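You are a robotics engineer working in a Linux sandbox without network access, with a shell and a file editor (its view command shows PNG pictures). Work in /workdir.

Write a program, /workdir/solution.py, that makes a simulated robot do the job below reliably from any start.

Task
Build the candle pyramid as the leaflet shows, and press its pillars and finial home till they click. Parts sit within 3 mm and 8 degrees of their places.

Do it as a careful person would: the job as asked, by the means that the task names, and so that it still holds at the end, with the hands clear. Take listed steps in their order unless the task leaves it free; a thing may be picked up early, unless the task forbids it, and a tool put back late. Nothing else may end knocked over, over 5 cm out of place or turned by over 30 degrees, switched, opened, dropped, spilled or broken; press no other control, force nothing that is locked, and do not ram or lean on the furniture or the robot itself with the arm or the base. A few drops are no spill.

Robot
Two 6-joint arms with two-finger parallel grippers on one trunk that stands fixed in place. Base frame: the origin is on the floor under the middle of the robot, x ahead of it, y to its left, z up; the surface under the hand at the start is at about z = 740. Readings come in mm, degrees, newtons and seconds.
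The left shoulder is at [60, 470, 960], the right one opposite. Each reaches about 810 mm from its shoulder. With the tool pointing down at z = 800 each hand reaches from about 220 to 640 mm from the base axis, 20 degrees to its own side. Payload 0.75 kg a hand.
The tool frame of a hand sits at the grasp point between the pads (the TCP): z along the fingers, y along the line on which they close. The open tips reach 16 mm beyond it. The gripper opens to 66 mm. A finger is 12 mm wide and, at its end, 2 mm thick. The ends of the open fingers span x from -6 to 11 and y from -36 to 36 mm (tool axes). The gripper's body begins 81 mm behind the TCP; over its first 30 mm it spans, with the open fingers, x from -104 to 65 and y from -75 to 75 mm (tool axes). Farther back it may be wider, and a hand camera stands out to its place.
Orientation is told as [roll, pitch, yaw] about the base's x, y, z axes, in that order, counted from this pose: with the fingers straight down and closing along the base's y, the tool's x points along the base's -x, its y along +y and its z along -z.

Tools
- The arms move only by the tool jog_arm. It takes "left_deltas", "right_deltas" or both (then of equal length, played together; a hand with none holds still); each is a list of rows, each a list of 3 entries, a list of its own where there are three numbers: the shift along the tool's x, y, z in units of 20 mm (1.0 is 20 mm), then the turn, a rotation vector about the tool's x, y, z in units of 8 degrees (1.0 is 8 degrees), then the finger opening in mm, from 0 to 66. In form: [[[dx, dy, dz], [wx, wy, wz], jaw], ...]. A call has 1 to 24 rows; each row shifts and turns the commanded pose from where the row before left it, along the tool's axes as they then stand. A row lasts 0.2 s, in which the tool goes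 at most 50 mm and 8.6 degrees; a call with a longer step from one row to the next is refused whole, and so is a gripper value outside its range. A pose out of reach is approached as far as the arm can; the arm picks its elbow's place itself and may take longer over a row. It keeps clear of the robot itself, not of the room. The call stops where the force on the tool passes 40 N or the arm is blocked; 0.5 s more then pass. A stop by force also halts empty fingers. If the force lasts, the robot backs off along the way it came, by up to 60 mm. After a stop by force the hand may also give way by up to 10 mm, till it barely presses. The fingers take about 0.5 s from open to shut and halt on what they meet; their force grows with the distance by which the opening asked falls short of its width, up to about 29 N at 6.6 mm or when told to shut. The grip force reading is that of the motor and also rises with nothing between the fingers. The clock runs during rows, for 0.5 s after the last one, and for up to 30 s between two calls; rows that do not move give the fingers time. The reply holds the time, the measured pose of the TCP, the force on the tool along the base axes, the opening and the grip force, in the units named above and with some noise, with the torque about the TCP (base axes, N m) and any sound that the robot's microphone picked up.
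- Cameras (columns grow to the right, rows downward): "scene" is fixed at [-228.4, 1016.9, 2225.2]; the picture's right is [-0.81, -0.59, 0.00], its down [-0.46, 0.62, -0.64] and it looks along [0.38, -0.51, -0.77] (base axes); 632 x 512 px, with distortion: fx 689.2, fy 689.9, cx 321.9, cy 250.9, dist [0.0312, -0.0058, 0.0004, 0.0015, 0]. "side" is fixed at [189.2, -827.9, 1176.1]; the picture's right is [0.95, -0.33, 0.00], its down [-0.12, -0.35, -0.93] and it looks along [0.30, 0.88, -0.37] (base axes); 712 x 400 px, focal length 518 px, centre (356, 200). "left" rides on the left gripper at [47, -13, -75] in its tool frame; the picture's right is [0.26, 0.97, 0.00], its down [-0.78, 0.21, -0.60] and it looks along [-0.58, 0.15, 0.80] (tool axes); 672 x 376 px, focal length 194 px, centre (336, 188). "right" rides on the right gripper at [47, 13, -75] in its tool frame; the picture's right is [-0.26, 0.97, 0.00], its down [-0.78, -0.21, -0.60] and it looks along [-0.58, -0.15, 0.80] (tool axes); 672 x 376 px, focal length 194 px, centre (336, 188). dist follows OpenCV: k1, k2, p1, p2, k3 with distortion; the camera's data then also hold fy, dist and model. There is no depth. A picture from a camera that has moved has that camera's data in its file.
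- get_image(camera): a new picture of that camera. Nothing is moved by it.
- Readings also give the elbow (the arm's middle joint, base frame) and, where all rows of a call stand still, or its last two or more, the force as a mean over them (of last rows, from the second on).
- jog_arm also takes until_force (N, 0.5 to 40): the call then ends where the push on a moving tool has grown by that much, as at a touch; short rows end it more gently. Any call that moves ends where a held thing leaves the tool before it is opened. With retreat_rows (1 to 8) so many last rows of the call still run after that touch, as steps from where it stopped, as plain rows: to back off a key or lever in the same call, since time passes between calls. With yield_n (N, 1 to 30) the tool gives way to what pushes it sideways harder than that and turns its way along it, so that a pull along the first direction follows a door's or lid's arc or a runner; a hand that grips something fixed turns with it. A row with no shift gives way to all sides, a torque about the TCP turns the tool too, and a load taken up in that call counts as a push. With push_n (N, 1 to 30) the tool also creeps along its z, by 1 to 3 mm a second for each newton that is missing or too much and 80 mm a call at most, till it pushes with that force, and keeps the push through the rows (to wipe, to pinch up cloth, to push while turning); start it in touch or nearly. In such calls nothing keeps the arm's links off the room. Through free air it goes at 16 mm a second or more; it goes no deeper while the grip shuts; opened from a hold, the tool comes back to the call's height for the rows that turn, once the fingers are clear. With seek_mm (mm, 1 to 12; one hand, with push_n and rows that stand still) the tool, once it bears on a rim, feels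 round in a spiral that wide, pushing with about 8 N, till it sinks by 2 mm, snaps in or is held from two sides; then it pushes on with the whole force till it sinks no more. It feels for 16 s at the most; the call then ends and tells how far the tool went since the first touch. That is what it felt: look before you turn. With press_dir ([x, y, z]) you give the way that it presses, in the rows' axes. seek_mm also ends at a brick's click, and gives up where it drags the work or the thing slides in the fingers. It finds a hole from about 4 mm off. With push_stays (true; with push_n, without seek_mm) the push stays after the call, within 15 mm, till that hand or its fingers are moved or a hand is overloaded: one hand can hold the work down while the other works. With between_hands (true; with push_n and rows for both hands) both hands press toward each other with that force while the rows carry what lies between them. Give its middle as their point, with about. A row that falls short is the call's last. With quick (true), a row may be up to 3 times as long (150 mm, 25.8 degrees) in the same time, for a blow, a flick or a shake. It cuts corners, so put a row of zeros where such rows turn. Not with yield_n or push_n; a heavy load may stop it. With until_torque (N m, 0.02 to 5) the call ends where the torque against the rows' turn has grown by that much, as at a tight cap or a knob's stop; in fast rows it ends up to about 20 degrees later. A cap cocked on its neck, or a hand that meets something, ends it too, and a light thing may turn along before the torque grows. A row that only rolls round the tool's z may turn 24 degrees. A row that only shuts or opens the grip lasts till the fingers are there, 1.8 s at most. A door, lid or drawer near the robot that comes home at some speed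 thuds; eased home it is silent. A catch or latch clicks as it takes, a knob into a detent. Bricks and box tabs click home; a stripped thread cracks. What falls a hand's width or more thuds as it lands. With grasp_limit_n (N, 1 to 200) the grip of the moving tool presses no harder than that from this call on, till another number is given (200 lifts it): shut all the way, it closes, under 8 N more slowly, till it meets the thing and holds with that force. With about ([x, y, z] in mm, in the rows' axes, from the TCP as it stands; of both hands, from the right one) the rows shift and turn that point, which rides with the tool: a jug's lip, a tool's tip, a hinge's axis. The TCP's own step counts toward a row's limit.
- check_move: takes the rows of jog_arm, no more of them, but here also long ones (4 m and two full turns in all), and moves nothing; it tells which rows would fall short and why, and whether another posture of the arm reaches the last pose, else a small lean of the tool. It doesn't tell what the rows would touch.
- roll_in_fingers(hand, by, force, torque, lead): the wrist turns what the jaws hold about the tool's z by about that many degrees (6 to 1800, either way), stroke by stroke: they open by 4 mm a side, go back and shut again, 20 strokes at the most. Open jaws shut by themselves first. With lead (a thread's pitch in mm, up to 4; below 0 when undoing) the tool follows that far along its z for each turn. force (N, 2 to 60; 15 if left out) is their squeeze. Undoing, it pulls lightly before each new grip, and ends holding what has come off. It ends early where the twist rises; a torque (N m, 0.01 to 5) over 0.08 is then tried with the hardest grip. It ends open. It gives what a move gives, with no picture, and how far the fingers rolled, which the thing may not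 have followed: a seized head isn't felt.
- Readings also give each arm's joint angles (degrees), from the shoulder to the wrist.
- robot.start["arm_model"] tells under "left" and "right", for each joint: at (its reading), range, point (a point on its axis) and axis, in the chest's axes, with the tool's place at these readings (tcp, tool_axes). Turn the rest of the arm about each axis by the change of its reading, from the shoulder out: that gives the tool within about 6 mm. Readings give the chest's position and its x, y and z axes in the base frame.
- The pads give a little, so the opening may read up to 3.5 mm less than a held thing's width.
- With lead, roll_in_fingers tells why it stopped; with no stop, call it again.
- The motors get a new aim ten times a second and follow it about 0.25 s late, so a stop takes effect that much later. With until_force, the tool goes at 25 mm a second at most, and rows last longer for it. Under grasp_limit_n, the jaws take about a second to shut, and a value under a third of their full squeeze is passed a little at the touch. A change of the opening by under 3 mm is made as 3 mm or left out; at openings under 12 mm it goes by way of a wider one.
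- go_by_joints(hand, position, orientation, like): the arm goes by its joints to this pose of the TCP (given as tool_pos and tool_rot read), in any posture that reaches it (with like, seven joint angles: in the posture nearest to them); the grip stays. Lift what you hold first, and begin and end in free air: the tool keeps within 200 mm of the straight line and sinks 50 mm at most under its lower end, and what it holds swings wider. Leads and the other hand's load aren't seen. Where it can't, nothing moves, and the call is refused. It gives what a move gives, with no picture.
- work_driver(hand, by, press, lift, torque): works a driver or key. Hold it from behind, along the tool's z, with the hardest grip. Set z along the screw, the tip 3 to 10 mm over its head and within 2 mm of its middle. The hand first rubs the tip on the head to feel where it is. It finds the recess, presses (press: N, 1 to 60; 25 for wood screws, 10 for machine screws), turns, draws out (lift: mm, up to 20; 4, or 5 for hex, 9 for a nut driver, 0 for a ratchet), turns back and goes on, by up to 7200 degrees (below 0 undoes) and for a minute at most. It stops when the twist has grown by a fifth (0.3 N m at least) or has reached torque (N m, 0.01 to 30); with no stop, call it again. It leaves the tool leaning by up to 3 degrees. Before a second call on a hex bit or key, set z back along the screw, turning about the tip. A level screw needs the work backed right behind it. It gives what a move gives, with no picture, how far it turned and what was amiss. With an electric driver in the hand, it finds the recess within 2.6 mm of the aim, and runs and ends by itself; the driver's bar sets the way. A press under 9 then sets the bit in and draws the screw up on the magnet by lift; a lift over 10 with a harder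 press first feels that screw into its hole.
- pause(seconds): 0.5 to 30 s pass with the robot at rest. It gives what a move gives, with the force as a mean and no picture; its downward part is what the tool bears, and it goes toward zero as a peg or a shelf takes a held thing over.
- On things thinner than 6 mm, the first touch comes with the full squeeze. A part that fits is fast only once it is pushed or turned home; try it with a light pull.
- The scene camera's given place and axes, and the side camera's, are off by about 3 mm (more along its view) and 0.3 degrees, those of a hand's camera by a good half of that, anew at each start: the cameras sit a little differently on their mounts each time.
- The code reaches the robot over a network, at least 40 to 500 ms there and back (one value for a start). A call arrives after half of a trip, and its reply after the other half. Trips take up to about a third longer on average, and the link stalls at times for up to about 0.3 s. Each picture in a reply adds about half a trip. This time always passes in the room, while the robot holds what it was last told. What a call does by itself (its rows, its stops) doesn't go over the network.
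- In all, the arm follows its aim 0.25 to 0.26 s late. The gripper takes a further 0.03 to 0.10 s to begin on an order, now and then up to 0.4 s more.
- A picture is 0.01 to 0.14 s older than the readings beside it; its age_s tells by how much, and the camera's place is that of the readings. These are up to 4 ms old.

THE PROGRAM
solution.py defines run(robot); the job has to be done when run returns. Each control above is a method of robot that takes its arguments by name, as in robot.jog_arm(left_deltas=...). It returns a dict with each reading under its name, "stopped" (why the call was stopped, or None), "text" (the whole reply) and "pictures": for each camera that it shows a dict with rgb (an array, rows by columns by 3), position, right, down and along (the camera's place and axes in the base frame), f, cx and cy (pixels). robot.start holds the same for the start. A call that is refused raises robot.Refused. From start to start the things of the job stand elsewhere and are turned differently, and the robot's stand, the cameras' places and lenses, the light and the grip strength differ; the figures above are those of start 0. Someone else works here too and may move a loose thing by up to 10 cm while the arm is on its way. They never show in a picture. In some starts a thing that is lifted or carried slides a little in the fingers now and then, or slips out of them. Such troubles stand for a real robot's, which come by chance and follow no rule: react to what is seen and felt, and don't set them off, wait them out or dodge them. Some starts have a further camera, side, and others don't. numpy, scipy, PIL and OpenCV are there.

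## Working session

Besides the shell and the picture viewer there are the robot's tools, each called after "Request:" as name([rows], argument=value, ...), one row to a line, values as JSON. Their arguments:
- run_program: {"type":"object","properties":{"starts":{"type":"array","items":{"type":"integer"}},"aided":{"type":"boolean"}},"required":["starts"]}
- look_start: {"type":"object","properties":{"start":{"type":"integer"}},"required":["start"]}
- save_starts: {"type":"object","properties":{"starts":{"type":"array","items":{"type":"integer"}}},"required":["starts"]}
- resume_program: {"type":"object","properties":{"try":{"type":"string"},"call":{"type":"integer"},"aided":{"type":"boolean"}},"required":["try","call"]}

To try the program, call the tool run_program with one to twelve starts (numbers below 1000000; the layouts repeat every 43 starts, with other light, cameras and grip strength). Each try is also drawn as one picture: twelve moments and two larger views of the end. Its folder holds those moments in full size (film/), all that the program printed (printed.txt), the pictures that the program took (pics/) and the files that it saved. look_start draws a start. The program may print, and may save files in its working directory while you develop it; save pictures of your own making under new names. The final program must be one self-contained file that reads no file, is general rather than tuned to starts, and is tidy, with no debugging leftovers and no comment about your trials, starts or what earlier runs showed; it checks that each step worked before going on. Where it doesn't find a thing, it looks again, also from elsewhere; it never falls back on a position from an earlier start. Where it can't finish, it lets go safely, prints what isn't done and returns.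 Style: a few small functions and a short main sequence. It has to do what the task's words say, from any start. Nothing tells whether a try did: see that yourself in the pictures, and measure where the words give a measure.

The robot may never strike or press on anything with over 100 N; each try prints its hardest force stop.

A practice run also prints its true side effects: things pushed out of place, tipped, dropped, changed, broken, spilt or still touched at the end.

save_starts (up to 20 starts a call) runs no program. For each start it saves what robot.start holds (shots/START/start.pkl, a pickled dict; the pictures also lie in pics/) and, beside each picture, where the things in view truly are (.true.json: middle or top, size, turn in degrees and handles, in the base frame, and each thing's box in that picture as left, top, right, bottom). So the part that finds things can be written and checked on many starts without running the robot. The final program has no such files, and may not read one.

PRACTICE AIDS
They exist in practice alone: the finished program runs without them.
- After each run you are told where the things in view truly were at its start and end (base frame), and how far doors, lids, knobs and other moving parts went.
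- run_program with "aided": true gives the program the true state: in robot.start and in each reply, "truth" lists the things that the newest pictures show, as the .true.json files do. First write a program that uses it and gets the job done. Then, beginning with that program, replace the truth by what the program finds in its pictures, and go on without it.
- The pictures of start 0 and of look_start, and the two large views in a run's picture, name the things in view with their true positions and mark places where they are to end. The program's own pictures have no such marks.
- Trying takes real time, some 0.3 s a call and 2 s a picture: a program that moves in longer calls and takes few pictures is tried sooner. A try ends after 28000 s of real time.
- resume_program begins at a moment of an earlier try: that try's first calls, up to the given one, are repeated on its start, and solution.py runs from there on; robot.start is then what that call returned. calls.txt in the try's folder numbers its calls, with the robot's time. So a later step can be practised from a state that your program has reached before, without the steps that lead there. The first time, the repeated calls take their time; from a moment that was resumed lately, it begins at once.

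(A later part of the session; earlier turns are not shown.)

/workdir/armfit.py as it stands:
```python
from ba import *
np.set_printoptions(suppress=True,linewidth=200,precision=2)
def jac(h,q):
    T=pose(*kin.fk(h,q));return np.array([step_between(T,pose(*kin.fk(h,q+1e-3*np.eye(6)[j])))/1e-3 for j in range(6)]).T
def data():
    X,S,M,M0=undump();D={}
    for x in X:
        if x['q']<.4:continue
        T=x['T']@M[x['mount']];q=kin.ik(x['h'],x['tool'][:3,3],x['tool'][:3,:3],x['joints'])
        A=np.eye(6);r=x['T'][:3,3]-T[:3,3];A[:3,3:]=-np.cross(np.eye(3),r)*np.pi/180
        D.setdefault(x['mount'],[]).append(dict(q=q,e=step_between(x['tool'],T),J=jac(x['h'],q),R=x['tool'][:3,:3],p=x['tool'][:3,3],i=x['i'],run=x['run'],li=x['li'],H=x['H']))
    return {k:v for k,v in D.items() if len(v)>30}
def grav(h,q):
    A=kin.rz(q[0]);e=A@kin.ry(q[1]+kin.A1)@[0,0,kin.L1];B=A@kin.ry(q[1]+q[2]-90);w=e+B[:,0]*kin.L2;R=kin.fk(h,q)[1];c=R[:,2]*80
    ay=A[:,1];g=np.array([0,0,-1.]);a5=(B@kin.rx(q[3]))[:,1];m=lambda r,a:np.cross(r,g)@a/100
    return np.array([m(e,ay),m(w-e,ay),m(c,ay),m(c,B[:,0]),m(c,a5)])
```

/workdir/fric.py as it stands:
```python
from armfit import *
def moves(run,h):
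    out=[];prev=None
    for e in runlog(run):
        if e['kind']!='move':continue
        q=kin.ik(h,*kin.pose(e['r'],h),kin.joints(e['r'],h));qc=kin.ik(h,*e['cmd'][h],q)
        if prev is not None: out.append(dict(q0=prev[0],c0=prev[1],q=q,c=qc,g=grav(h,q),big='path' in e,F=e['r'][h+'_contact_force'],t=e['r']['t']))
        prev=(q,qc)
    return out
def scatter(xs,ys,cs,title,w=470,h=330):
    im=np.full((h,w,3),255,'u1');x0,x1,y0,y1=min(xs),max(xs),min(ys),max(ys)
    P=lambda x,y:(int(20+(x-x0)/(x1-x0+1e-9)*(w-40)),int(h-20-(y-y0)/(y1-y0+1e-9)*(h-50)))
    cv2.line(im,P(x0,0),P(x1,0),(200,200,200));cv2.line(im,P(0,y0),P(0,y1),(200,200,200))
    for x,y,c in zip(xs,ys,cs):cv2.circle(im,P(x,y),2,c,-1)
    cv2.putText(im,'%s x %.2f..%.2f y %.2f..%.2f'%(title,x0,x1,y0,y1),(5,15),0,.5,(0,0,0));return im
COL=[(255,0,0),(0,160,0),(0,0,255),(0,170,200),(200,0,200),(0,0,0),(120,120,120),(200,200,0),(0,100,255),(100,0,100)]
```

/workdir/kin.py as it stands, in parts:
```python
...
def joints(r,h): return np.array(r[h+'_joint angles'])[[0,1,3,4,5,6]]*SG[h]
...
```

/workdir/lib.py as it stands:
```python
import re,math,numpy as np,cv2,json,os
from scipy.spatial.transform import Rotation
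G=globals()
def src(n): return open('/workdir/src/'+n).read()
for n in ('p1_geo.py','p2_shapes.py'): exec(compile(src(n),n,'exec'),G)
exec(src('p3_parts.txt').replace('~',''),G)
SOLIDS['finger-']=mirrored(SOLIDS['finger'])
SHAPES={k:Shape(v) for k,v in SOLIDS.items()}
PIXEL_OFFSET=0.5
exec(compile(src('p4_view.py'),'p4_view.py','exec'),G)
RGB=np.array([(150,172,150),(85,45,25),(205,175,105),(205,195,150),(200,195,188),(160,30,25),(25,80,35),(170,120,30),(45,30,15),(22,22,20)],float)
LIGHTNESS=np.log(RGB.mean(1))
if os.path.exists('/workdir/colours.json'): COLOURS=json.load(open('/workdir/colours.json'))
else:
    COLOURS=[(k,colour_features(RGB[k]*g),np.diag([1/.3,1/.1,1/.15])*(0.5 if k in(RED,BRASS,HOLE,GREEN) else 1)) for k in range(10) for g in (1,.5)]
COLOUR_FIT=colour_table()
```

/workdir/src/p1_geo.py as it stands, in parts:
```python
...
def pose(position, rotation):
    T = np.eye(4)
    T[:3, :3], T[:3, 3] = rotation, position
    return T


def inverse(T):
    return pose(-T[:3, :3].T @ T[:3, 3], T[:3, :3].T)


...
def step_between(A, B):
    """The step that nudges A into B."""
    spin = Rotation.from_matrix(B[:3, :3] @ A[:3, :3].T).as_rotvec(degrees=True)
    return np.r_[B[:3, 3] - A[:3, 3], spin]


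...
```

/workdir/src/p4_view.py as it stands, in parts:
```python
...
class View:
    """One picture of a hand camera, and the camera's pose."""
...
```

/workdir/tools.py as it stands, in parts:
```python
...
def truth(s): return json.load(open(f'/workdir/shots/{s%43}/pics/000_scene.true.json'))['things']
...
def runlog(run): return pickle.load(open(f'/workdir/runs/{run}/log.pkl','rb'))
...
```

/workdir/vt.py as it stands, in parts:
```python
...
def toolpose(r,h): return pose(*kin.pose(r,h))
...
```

View /workdir/v/a.png

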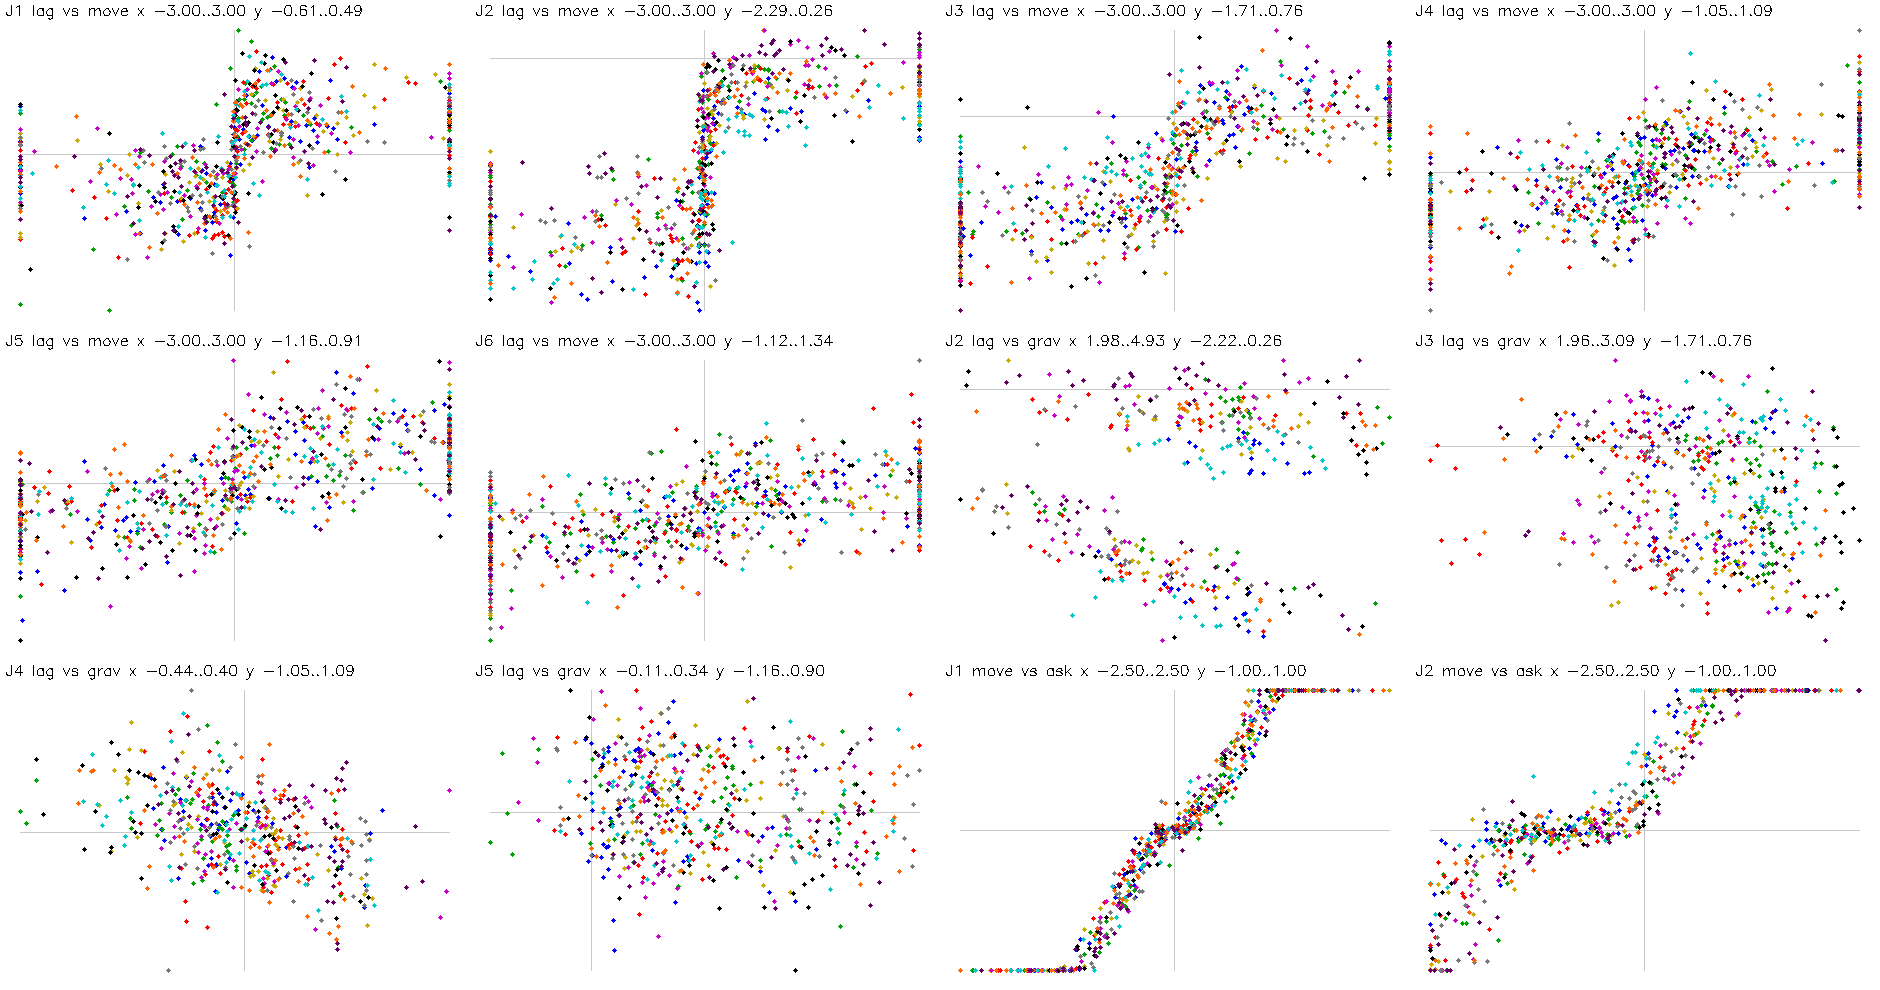

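```bash
cd /workdir; cat > /tmp/t13.py <<'E'
import sys; sys.path.insert(0,'/workdir')
from fric import *
L=runlog('008_start3');h='right';Ms=[];dq=[]
for e in L:
    if e['kind']=='pic' and e['cam']==h:
        v=View(e['pic']);Ms.append(inverse(toolpose(e['r'],h))@v.T);dq.append(kin.joints(e['r'],h)-kin.ik(h,*kin.pose(e['r'],h),kin.joints(e['r'],h)))
print(e['pic'].keys(),e['pic']['position'],e['pic']['right'])
d=np.array([step_between(Ms[1],m) for m in Ms]);print(d.std(0));print(d[:14]);print(np.mean(dq,0),np.std(dq,0))
print(L[5]['r']['text'])
E
python /tmp/t13.py; head -50 runs/007_start0/out.txt | cut -c1-190
```

```text
dict_keys(['position', 'right', 'down', 'along', 'f', 'cx', 'cy', 'age_s', 'rgb']) [ 477.4 -349.8  978.6] [-0.95  0.3   0.03]
[0.32 0.33 0.31 0.06 0.07 0.08]
[[-0.28 -0.51  0.03  0.05  0.06  0.27]
 [ 0.    0.    0.    0.   -0.   -0.  ]
 [-0.4  -0.33  0.16  0.05  0.01  0.29]
 [-0.68  0.   -0.01  0.08 -0.04  0.33]
 [-0.52  0.03 -0.    0.07  0.04  0.31]
 [-0.2  -0.4   0.06  0.04  0.01  0.29]
 [-0.2  -0.16 -0.64 -0.   -0.01  0.35]
 [ 0.1  -0.11 -0.47  0.03  0.15  0.53]
 [-0.33 -0.52 -0.1   0.01  0.04  0.3 ]
 [-0.1  -0.29 -0.57  0.05  0.03  0.33]
 [-0.11  0.41  0.17  0.1  -0.06  0.27]
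 [ 0.54 -0.23 -0.48  0.02  0.14  0.3 ]
 [-0.28 -0.19 -0.22  0.05  0.04  0.39]
 [-0.01  0.02  0.13  0.02  0.02  0.31]]
[ 0.01  0.09 -0.12 -0.01  0.07 -0.04] [0.03 0.04 0.05 0.06 0.06 0.07]
t: 4.7
left_tool_pos: [352.6, 176.8, 903.5]
left_tool_rot: [0.0, -4.6, -33.7]
left_contact_force: [-0.2, -0.5, 1.7]
left_moment: [0.13, 0.05, 0.02]
left_width: 66.0
left_grasp_force: 0.1
left_joint angles: [45.5, 14.0, 0.0, 102.6, -1.1, 59.0, 12.4]
left_elbow: [151.0, 377.0, 1237.0]
right_tool_pos: [428.6, -249.0, 924.8]
right_tool_rot: [1.2, -3.0, 64.7]
right_contact_force: [0.9, 1.1, -2.5]
right_moment: [0.08, -0.08, 0.02]
right_width: 66.0
right_grasp_force: 0.0
right_joint angles: [29.7, 16.7, 0.0, 94.1, 2.9, 67.6, -36.2]
right_elbow: [184.1, -399.0, 1229.9]
left joints allow a turn about the tool's z of: [180.0, -160.0]
right joints allow a turn about the tool's z of: [210.0, -130.0]
chest position: [0.1, -0.0, 959.8]
chest axes: [[1.0, 0.0, 0.0], [0.0, 1.0, 0.0], [0.0, 0.0, 1.0]]
  1.9  6.0s r cmd [420. -60. 900.] err [0.3 1.4 8.4] [ 0.1 -0.3 -0.1] qerr [ 0.17 -0.49 -0.81 -0.34  1.02  0.35] F [0.3, -0.2, 1.9] w 66.1 reach 494 
  2.7  2.7s r cmd [420. -60. 900.] err [0.3 2.1 8.3] [ 0.3 -0.4 -0. ] qerr [ 0.19 -0.49 -0.73 -0.24  0.74  0.31] F [-1.1, 0.8, 1.8] w 66.1 reach 494 
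  3.6  2.8s r cmd [420. -60. 900.] err [0.2 2.  8.1] [ 0.2 -0.3 -0. ] qerr [ 0.19 -0.45 -0.78 -0.23  0.85  0.3 ] F [0.3, 0.2, 1.1] w 66.1 reach 494 
  4.4  2.7s r cmd [420. -60. 900.] err [0.2 1.9 7.8] [ 0.2 -0.3 -0. ] qerr [ 0.18 -0.45 -0.73 -0.23  0.79  0.29] F [0.3, 0.0, 1.7] w 66.1 reach 494 
  5.3  3.2s r cmd [420. -60. 898.] err [0.4 1.6 7.9] [ 0.3 -0.4 -0. ] qerr [ 0.15 -0.53 -0.58 -0.23  0.63  0.25] F [-0.1, 0.4, 1.9] w 66.1 reach 494 
  6.1  3.3s r cmd [420. -60. 896.] err [0.4 1.6 7.8] [ 0.3 -0.4 -0. ] qerr [ 0.15 -0.53 -0.56 -0.23  0.61  0.26] F [0.4, -0.5, 2.0] w 66.1 reach 493 
  7.0  2.4s r cmd [420. -60. 894.] err [0.7 1.2 7.8] [ 0.2 -0.3 -0. ] qerr [ 0.08 -0.51 -0.63 -0.18  0.75  0.17] F [0.6, 0.6, 0.5] w 66.1 reach 493 
  7.8  2.7s r cmd [420. -60. 892.] err [0.7 1.3 7.6] [ 0.3 -0.4 -0. ] qerr [ 0.09 -0.54 -0.52 -0.21  0.57  0.2 ] F [1.4, 1.1, 1.4] w 66.1 reach 492 
  8.7  2.2s r cmd [420. -60. 894.] err [0.7 1.1 4.8] [ 0.1 -0.3 -0. ] qerr [ 0.07 -0.26 -0.47 -0.18  0.44  0.17] F [-1.9, -1.2, 1.0] w 66.1 reach 493 
  9.5  2.1s r cmd [420. -60. 896.] err [0.3 0.6 2.5] [ 0.  -0.1 -0. ] qerr [ 0.06 -0.11 -0.31 -0.16  0.32  0.16] F [-0.5, -1.8, 0.0] w 66.1 reach 493 
 10.3  2.6s r cmd [420. -60. 898.] err [-0.5 -0.2 -0.1] [-0.2  0.1 -0. ] qerr [ 0.07  0.03 -0.08 -0.14  0.26  0.15] F [-1.4, -1.4, -0.5] w 66.1 reach 494 
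 11.2  4.1s r cmd [420. -60. 900.] err [-1.  -0.9 -2.2] [-0.3  0.2 -0. ] qerr [ 0.05  0.12  0.14 -0.11  0.14  0.13] F [-2.3, -2.2, -1.9] w 66.1 reach 494 
 12.1  2.8s r cmd [420. -60. 902.] err [-1.3 -1.3 -4.3] [-0.6  0.3 -0.1] qerr [ 0.08  0.29  0.25 -0.24  0.09  0.25] F [-0.5, -1.1, -1.2] w 66.1 reach 495 
 12.9  3.9s r cmd [420. -60. 904.] err [-1.5 -1.4 -5.5] [-0.6  0.4 -0.1] qerr [ 0.09  0.38  0.3  -0.23  0.03  0.25] F [-1.6, -1.4, -2.0] w 66.1 reach 495 
 13.8  2.7s r cmd [420. -60. 906.] err [-1.7 -1.6 -7.1] [-0.8  0.5 -0.1] qerr [ 0.09  0.54  0.31 -0.21  0.07  0.24] F [-0.8, -0.7, -2.3] w 66.1 reach 496 
 14.6  2.7s r cmd [420. -60. 908.] err [-1.9 -1.9 -8.7] [-0.9  0.6 -0.1] qerr [ 0.08  0.69  0.34 -0.19  0.09  0.22] F [-0.1, -1.1, -2.3] w 66.1 reach 496 
 15.4  2.7s r cmd [420. -60. 900.] err [0.3 0.7 1.3] [-0.2  0.1 -0. ] qerr [ 0.06  0.15 -0.58 -0.12  0.63  0.13] F [0.6, 1.3, 1.5] w 66.1 reach 494 
 16.3  3.0s r cmd [420. -60. 892.] err [1.  1.8 7.1] [ 0.2 -0.3 -0. ] qerr [ 0.1  -0.34 -0.77 -0.2   0.73  0.2 ] F [0.7, 1.1, 1.9] w 66.1 reach 492 
 17.1  2.7s r cmd [418. -60. 892.] err [2.5 1.4 6.2] [ 0.3 -0.3 -0.1] qerr [-0.09 -0.16 -0.9  -0.02  0.66 -0.01] F [0.4, 0.5, 1.3] w 66.1 reach 491 
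 18.0  2.7s r cmd [416. -60. 892.] err [2.4 1.8 3.6] [ 0.1 -0.1 -0.1] qerr [-0.06  0.17 -0.98 -0.02  0.61  0.03] F [1.4, 0.5, 0.9] w 66.1 reach 490 
 18.8  2.8s r cmd [414. -60. 892.] err [1.1 0.8 0.2] [-0.1  0.1 -0.1] qerr [-0.03  0.33 -0.65  0.01  0.52  0.05] F [2.5, 1.6, 0.5] w 66.1 reach 488 
 19.7  2.7s r cmd [412. -60. 892.] err [ 0.8  0.9 -2. ] [-0.3  0.3 -0.1] qerr [-0.    0.57 -0.66  0.02  0.49  0.08] F [2.0, 3.0, 0.0] w 66.1 reach 487 
 20.5  2.5s r cmd [414. -60. 892.] err [-1.2  0.9 -2. ] [-0.4  0.4 -0.1] qerr [ 0.18  0.39 -0.37 -0.05  0.49  0.3 ] F [0.8, 1.2, 0.5] w 66.1 reach 488 
 21.4  3.8s r cmd [416. -60. 892.] err [-2.3  0.3 -1.9] [-0.3  0.2  0.1] qerr [ 0.25  0.12  0.09 -0.15  0.2   0.25] F [-1.7, -2.3, -0.9] w 66.1 reach 490 
 22.2  3.1s r cmd [418. -60. 892.] err [-2.3  0.3  0.2] [-0.2  0.1  0.1] qerr [ 0.26 -0.14  0.15 -0.18  0.2   0.27] F [-3.1, -3.1, -0.4] w 66.1 reach 491 
 23.1  3.1s r cmd [420. -60. 892.] err [-2.   0.1  1.4] [-0.1 -0.1  0.1] qerr [ 0.22 -0.33  0.27 -0.19  0.07  0.23] F [-3.3, -3.0, 0.1] w 66.1 reach 492 
 23.9  3.0s r cmd [422. -60. 892.] err [-1.7  0.1  2.6] [ 0.  -0.1 -0. ] qerr [ 0.21 -0.43  0.22 -0.23  0.12  0.34] F [-3.4, -3.3, -0.2] w 66.1 reach 493 
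 24.8  2.2s r cmd [424. -60. 892.] err [-2.  -0.3  2. ] [ 0.  -0.1 -0. ] qerr [ 0.2  -0.48  0.43 -0.24 -0.04  0.34] F [-3.2, -3.2, -0.2] w 66.1 reach 495 
 25.6  2.3s r cmd [426. -60. 892.] err [-1.7 -0.1  1.9] [-0.1 -0.1 -0. ] qerr [ 0.19 -0.36  0.22 -0.21  0.15  0.31] F [-3.5, -3.2, 0.4] w 66.1 reach 496 
 26.4  3.2s r cmd [428. -60. 892.] err [-2.3 -0.3  2.7] [-0.1 -0.1 -0. ] qerr [ 0.22 -0.52  0.33 -0.23  0.19  0.36] F [-2.9, -3.1, -0.8] w 66.1 reach 497 
 27.3  2.7s r cmd [420. -60. 892.] err [ 0.8  0.4 -1.5] [-0.3  0.3  0. ] qerr [-0.05  0.47 -0.59  0.08  0.52 -0.1 ] F [1.5, 2.6, -0.7] w 66.1 reach 492 
 28.1  2.7s r cmd [412. -60. 892.] err [ -0.8  -0.6 -10.3] [-0.9  0.8 -0. ] qerr [ 0.03  1.23 -0.25 -0.01  0.23  0.06] F [4.0, 4.9, -1.4] w 66.1 reach 487 
 29.0  2.2s r cmd [412. -62. 892.] err [-1.6  0.4 -9.3] [-0.9  0.8 -0. ] qerr [ 0.18  1.19 -0.4  -0.07  0.42  0.24] F [4.2, 4.1, -1.0] w 66.1 reach 486 
 29.8  2.3s r cmd [412. -64. 892.] err [-2.6  0.1 -9.8] [-1.1  0.8  0. ] qerr [ 0.28  1.13 -0.2  -0.2   0.4   0.33] F [4.7, 5.2, -2.5] w 66.1 reach 484 
 30.7  3.1s r cmd [412. -66. 892.] err [-2.1  0.5 -9. ] [-1.   0.7  0. ] qerr [ 0.27  1.13 -0.34 -0.21  0.43  0.32] F [4.0, 5.1, -1.5] w 66.1 reach 483 
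 31.5  3.4s r cmd [412. -68. 892.] err [-1.2  0.4 -9.7] [-1.   0.7  0. ] qerr [ 0.18  1.28 -0.44 -0.18  0.38  0.21] F [3.9, 5.7, -0.9] w 66.1 reach 481 
 32.4  2.8s r cmd [412. -66. 892.] err [-1.4 -1.7 -9.2] [-1.   0.7  0. ] qerr [ 0.03  0.93  0.05 -0.11  0.24  0.03] F [0.2, -0.1, -3.3] w 66.1 reach 483 
 33.2  2.8s r cmd [412. -64. 892.] err [-0.9 -3.  -7.6] [-0.8  0.6 -0.1] qerr [-0.1   0.58  0.35 -0.12  0.08  0.01] F [-0.9, -1.1, -1.8] w 66.1 reach 484 
 34.1  3.1s r cmd [412. -62. 892.] err [-1.2 -2.2 -5. ] [-0.6  0.4 -0.1] qerr [-0.03  0.3   0.36 -0.09  0.05  0.15] F [-1.0, -1.5, -1.0] w 66.1 reach 486 
 34.9  2.4s r cmd [412. -60. 892.] err [-0.2 -2.6 -2.6] [-0.3  0.3 -0.1] qerr [-0.18  0.02  0.41  0.08 -0.03 -0.12] F [-1.4, -2.9, -0.3] w 66.1 reach 487 
 35.8  2.4s r cmd [412. -58. 892.] err [-0.8 -1.2  0.3] [-0.1  0.1 -0.1] qerr [-0.01 -0.23  0.31 -0.03  0.03  0.11] F [-2.5, -3.4, -0.7] w 66.1 reach 489 
 36.6  3.4s r cmd [412. -56. 892.] err [ 0.3 -1.2  1.9] [ 0.1 -0.1 -0.1] qerr [-0.1  -0.32  0.18 -0.01  0.04 -0.  ] F [-3.0, -4.0, 0.2] w 66.1 reach 490 
 37.5  2.2s r cmd [412. -54. 892.] err [ 0.3 -2.   1.7] [ 0.1 -0.1 -0.1] qerr [-0.16 -0.42  0.4   0.01 -0.08 -0.07] F [-2.3, -4.8, -0.5] w 66.1 reach 492 
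 38.3  2.3s r cmd [412. -52. 892.] err [-0.1 -1.2  1.9] [ 0.1 -0.1 -0.1] qerr [-0.06 -0.37  0.27 -0.03  0.    0.05] F [-3.4, -3.9, -0.1] w 66.1 reach 493 
 39.2  2.6s r cmd [412. -60. 892.] err [-0.3  2.  -3.6] [-0.5  0.4 -0. ] qerr [ 0.2   0.82 -0.81 -0.14  0.6   0.28] F [2.9, 3.0, 0.7] w 66.1 reach 487 
 40.0  3.0s r cmd [412. -68. 892.] err [ -0.4   1.4 -10. ] [-1.1  0.8 -0.1] qerr [ 0.19  1.58 -0.92 -0.21  0.66  0.34] F [3.6, 4.6, -1.2] w 66.1 reach 481 
real 132.37915134429932
```

```bash
cd /workdir; grep -v pic runs/007_start215/out.txt | cut -c1-200 | awk '{print $1,$5,$6,$7,$8,$(NF-4),$(NF-3),$(NF-2)}' | head -40 | paste - - ; python - <<'E'
from tools import *
import collections
D=collections.defaultdict(list)
for s in range(43):
    for t in truth(s): D[t['name']].append(t['centre']+[t['tilt']])
for k,v in D.items(): v=np.array(v);print(k,len(v),v.min(0),v.max(0))
print(sorted((t['tilt'],t['foot_top_z'][0]) for s in range(43) for t in truth(s) if t['name']=='vane' and t['tilt']>3))
print([(s,t['name'],t['tilt'],t['foot_top_z'][0]) for s in range(43) for t in truth(s) if t['name']!='vane' and t['tilt']>3])
E
python - <<'E'
import sys; sys.path.insert(0,'/workdir')
from vt import *
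from scipy.spatial import ConvexHull
np.set_printoptions(suppress=True,precision=2)
for k in ('vane',):
    P=np.concatenate([r.reshape(-1,3) for c,r in SOLIDS[k]]);vol=[ConvexHull(r.reshape(-1,3)).volume for c,r in SOLIDS[k]]
    com=np.average([np.array([62,0,10]) if c==BLADE else r.reshape(-1,3).mean(0) for c,r in SOLIDS[k]],0,vol);H=ConvexHull(P);print(com)
    for s,e in zip(H.simplices,H.equations):
        q=com-(e[:3]@com+e[3])*e[:3];A=P[s];l=np.linalg.lstsq(np.r_[A.T,[[1,1,1]]],np.r_[q,1],rcond=None)[0]
        if l.min()>-.02: print('up',-e[:3],'tilt %.0f'%np.degrees(np.arccos(-e[2])),'h %.1f'%-(e[:3]@com+e[3]),l,A.ravel())
E
```

```text
2.3 [ 538. -322. 875.] 0.1] w 45.0	3.4 [ 538. -322. 805.] 1.4] w 45.0
4.3 [ 536.8 -323.7 799.9] 1.6] w 45.0	6.0 [ 536.8 -323.7 799.9] 1.8] w 12.5
7.5 [ 536.8 -323.7 899.9] -2.2] w 12.4	10.2 [300. 40. 920.] err 1.1] w 66.0
10.2 [330. -20. 930.] err -0.5] w 12.4	13.0 [ 536.8 -323.7 899.9] 0.1] w 12.4
14.2 [ 536.8 -323.7 799.9] 12.6] w 12.5	15.7 [ 536.8 -323.7 799.9] 1.5] w 45.4
16.8 [ 536.8 -323.7 869.9] -1.5] w 45.4	18.1 [ 429. -274. 855.] -2.2] w 45.4
19.2 [ 429. -274. 785.] 1.4] w 45.4	20.1 [ 426.4 -275.7 778.3] 1.6] w 45.4
21.8 [ 426.4 -275.7 778.3] 6.5] w 20.2	23.3 [ 426.4 -275.7 878.3] -2.5] w 20.2
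25.6 [300. 40. 920.] err 0.9] w 66.0	25.6 [330. -20. 930.] err 0.3] w 20.2
28.0 [ 426.4 -275.7 878.3] -1.1] w 20.2	29.3 [ 426.4 -275.7 778.3] 5.3] w 20.2
31.0 [ 426.4 -275.7 778.3] 0.5] w 45.2	32.1 [ 426.4 -275.7 848.3] -2.5] w 45.2
33.2 [ 455. -331. 855.] -2.7] w 45.2	34.3 [ 455. -331. 785.] 1.4] w 45.2
35.2 [ 451.8 -333.2 777.9] 2.0] w 45.2	37.0 [ 451.8 -333.2 777.9] 6.1] w 21.7
38.6 [ 451.8 -333.2 877.9] -2.5] w 21.7	41.1 [300. 40. 920.] err 0.0] w 66.0
41.1 [330. -20. 930.] err -0.5] w 21.7	43.8 [ 451.8 -333.2 877.9] -0.2] w 21.7
45.0 [ 451.8 -333.2 777.9] 1.7] w 21.7	46.5 [ 451.8 -333.2 777.9] 1.3] w 44.8
47.6 [ 451.8 -333.2 847.9] -1.5] w 44.8	48.9 [ 365. -357. 860.] -0.7] w 44.8
50.0 [ 365. -357. 790.] 1.5] w 44.8	51.0 [ 363.2 -360.1 785.3] 1.4] w 44.8
52.7 [ 363.2 -360.1 785.3] 4.0] w 18.2	54.3 [ 363.2 -360.1 885.3] -1.9] w 18.4
56.8 [300. 40. 920.] err 0.3] w 66.0	56.8 [330. -20. 930.] err -0.1] w 18.4
pyramid base 43 [461. -80. 755.   0.] [597. 121. 755.   0.]
turntable 43 [ 315. -310.  760.    0.] [440. -98. 769.  22.]
wooden fir 43 [ 305. -480.  750.    0.] [647. -71. 776.  98.]
toadstool 43 [ 337. -582.  750.    0.] [ 598. -221.  770.   78.]
snowman 43 [ 326. -531.  751.    0.] [ 592. -181.  774.   96.]
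pyramid candle 172 [ 421. -476.  782.    0.] [584. -90. 782.   0.]
brass spindle 43 [ 503. -480.  817.    2.] [ 661. -280.  817.    2.]
yoke 43 [476. 190. 761.   0.] [620. 375. 761.   0.]
rotor hub 43 [257. 111. 760.   0.] [650. 364. 762.  16.]
vane 172 [292.  99. 747.   2.] [644. 531. 766.  90.]
[(18, 726.0), (21, 725.0), (31, 713.0), (35, 732.0), (38, 731.0), (43, 712.0), (44, 720.0), (44, 720.0), (48, 722.0), (51, 723.0), (58, 728.0), (59, 727.0), (59, 727.0), (75, 726.0), (75, 727.0), (75, 727.0), (75, 727.0), (75, 727.0), (90, 727.0), (90, 727.0), (90, 727.0), (90, 727.0)]
[(2, 'rotor hub', 14, 738.0), (5, 'rotor hub', 16, 737.0), (11, 'toadstool', 78, 731.0), (11, 'rotor hub', 16, 739.0), (18, 'snowman', 96, 733.0), (20, 'rotor hub', 15, 738.0), (21, 'rotor hub', 13, 738.0), (22, 'wooden fir', 98, 731.0), (23, 'toadstool', 78, 731.0), (25, 'rotor hub', 14, 738.0), (34, 'toadstool', 78, 731.0), (36, 'rotor hub', 15, 738.0), (37, 'turntable', 22, 721.0), (38, 'toadstool', 78, 731.0), (42, 'rotor hub', 13, 738.0)]
[33.54 -0.02  8.04]
up [ 0.16  0.99 -0.  ] tilt 90 h 8.6 [0.08 0.5  0.43] [ -3.8   -2.6    0.    -3.8   -2.6   18.3   80.2  -16.34  -2.4 ]
up [ 0.    0.83 -0.55] tilt 124 h 7.8 [0.46 0.25 0.29] [ 25.    -2.6   18.3   -3.8   -2.6   18.3   80.2  -16.34  -2.4 ]
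up [ 0.16 -0.99  0.02] tilt 89 h 8.5 [0.44 0.13 0.43] [ -3.8    2.5    0.    -4.     2.2  -13.7   80.2   16.34  22.4 ]
up [ 1.    0.   -0.01] tilt 91 h 37.4 [0.54 0.   0.46] [-4.   2.2  0.  -4.  -2.2  0.  -3.8 -2.6 18.3]
up [ 1.    0.   -0.01] tilt 91 h 37.4 [ 0.54 -0.    0.46] [-4.   2.2  0.  -3.8  2.5 18.3 -3.8 -2.6 18.3]awk: cmd. line:1: (FILENAME=- FNR=45) fatal: attempt to access field -2
```

```bash
cd /workdir; ls; wc -l src/* *.py
```

```text
__pycache__
arm.pkl
armfit.py
ba.pkl
ba.py
coldata.pkl
colours.json
dev0.py
fric.py
gain.pkl
kin.py
lib.py
pics
runs
shots
solution.py
src
start0
tools.py
traincol.py
v
vt.py
   60 src/p1_geo.py
   83 src/p2_shapes.py
   50 src/p3_parts.txt
  164 src/p4_view.py
   16 armfit.py
   80 ba.py
   61 dev0.py
   16 fric.py
   30 kin.py
   16 lib.py
   30 solution.py
   40 tools.py
   22 traincol.py
   65 vt.py
  733 total
```

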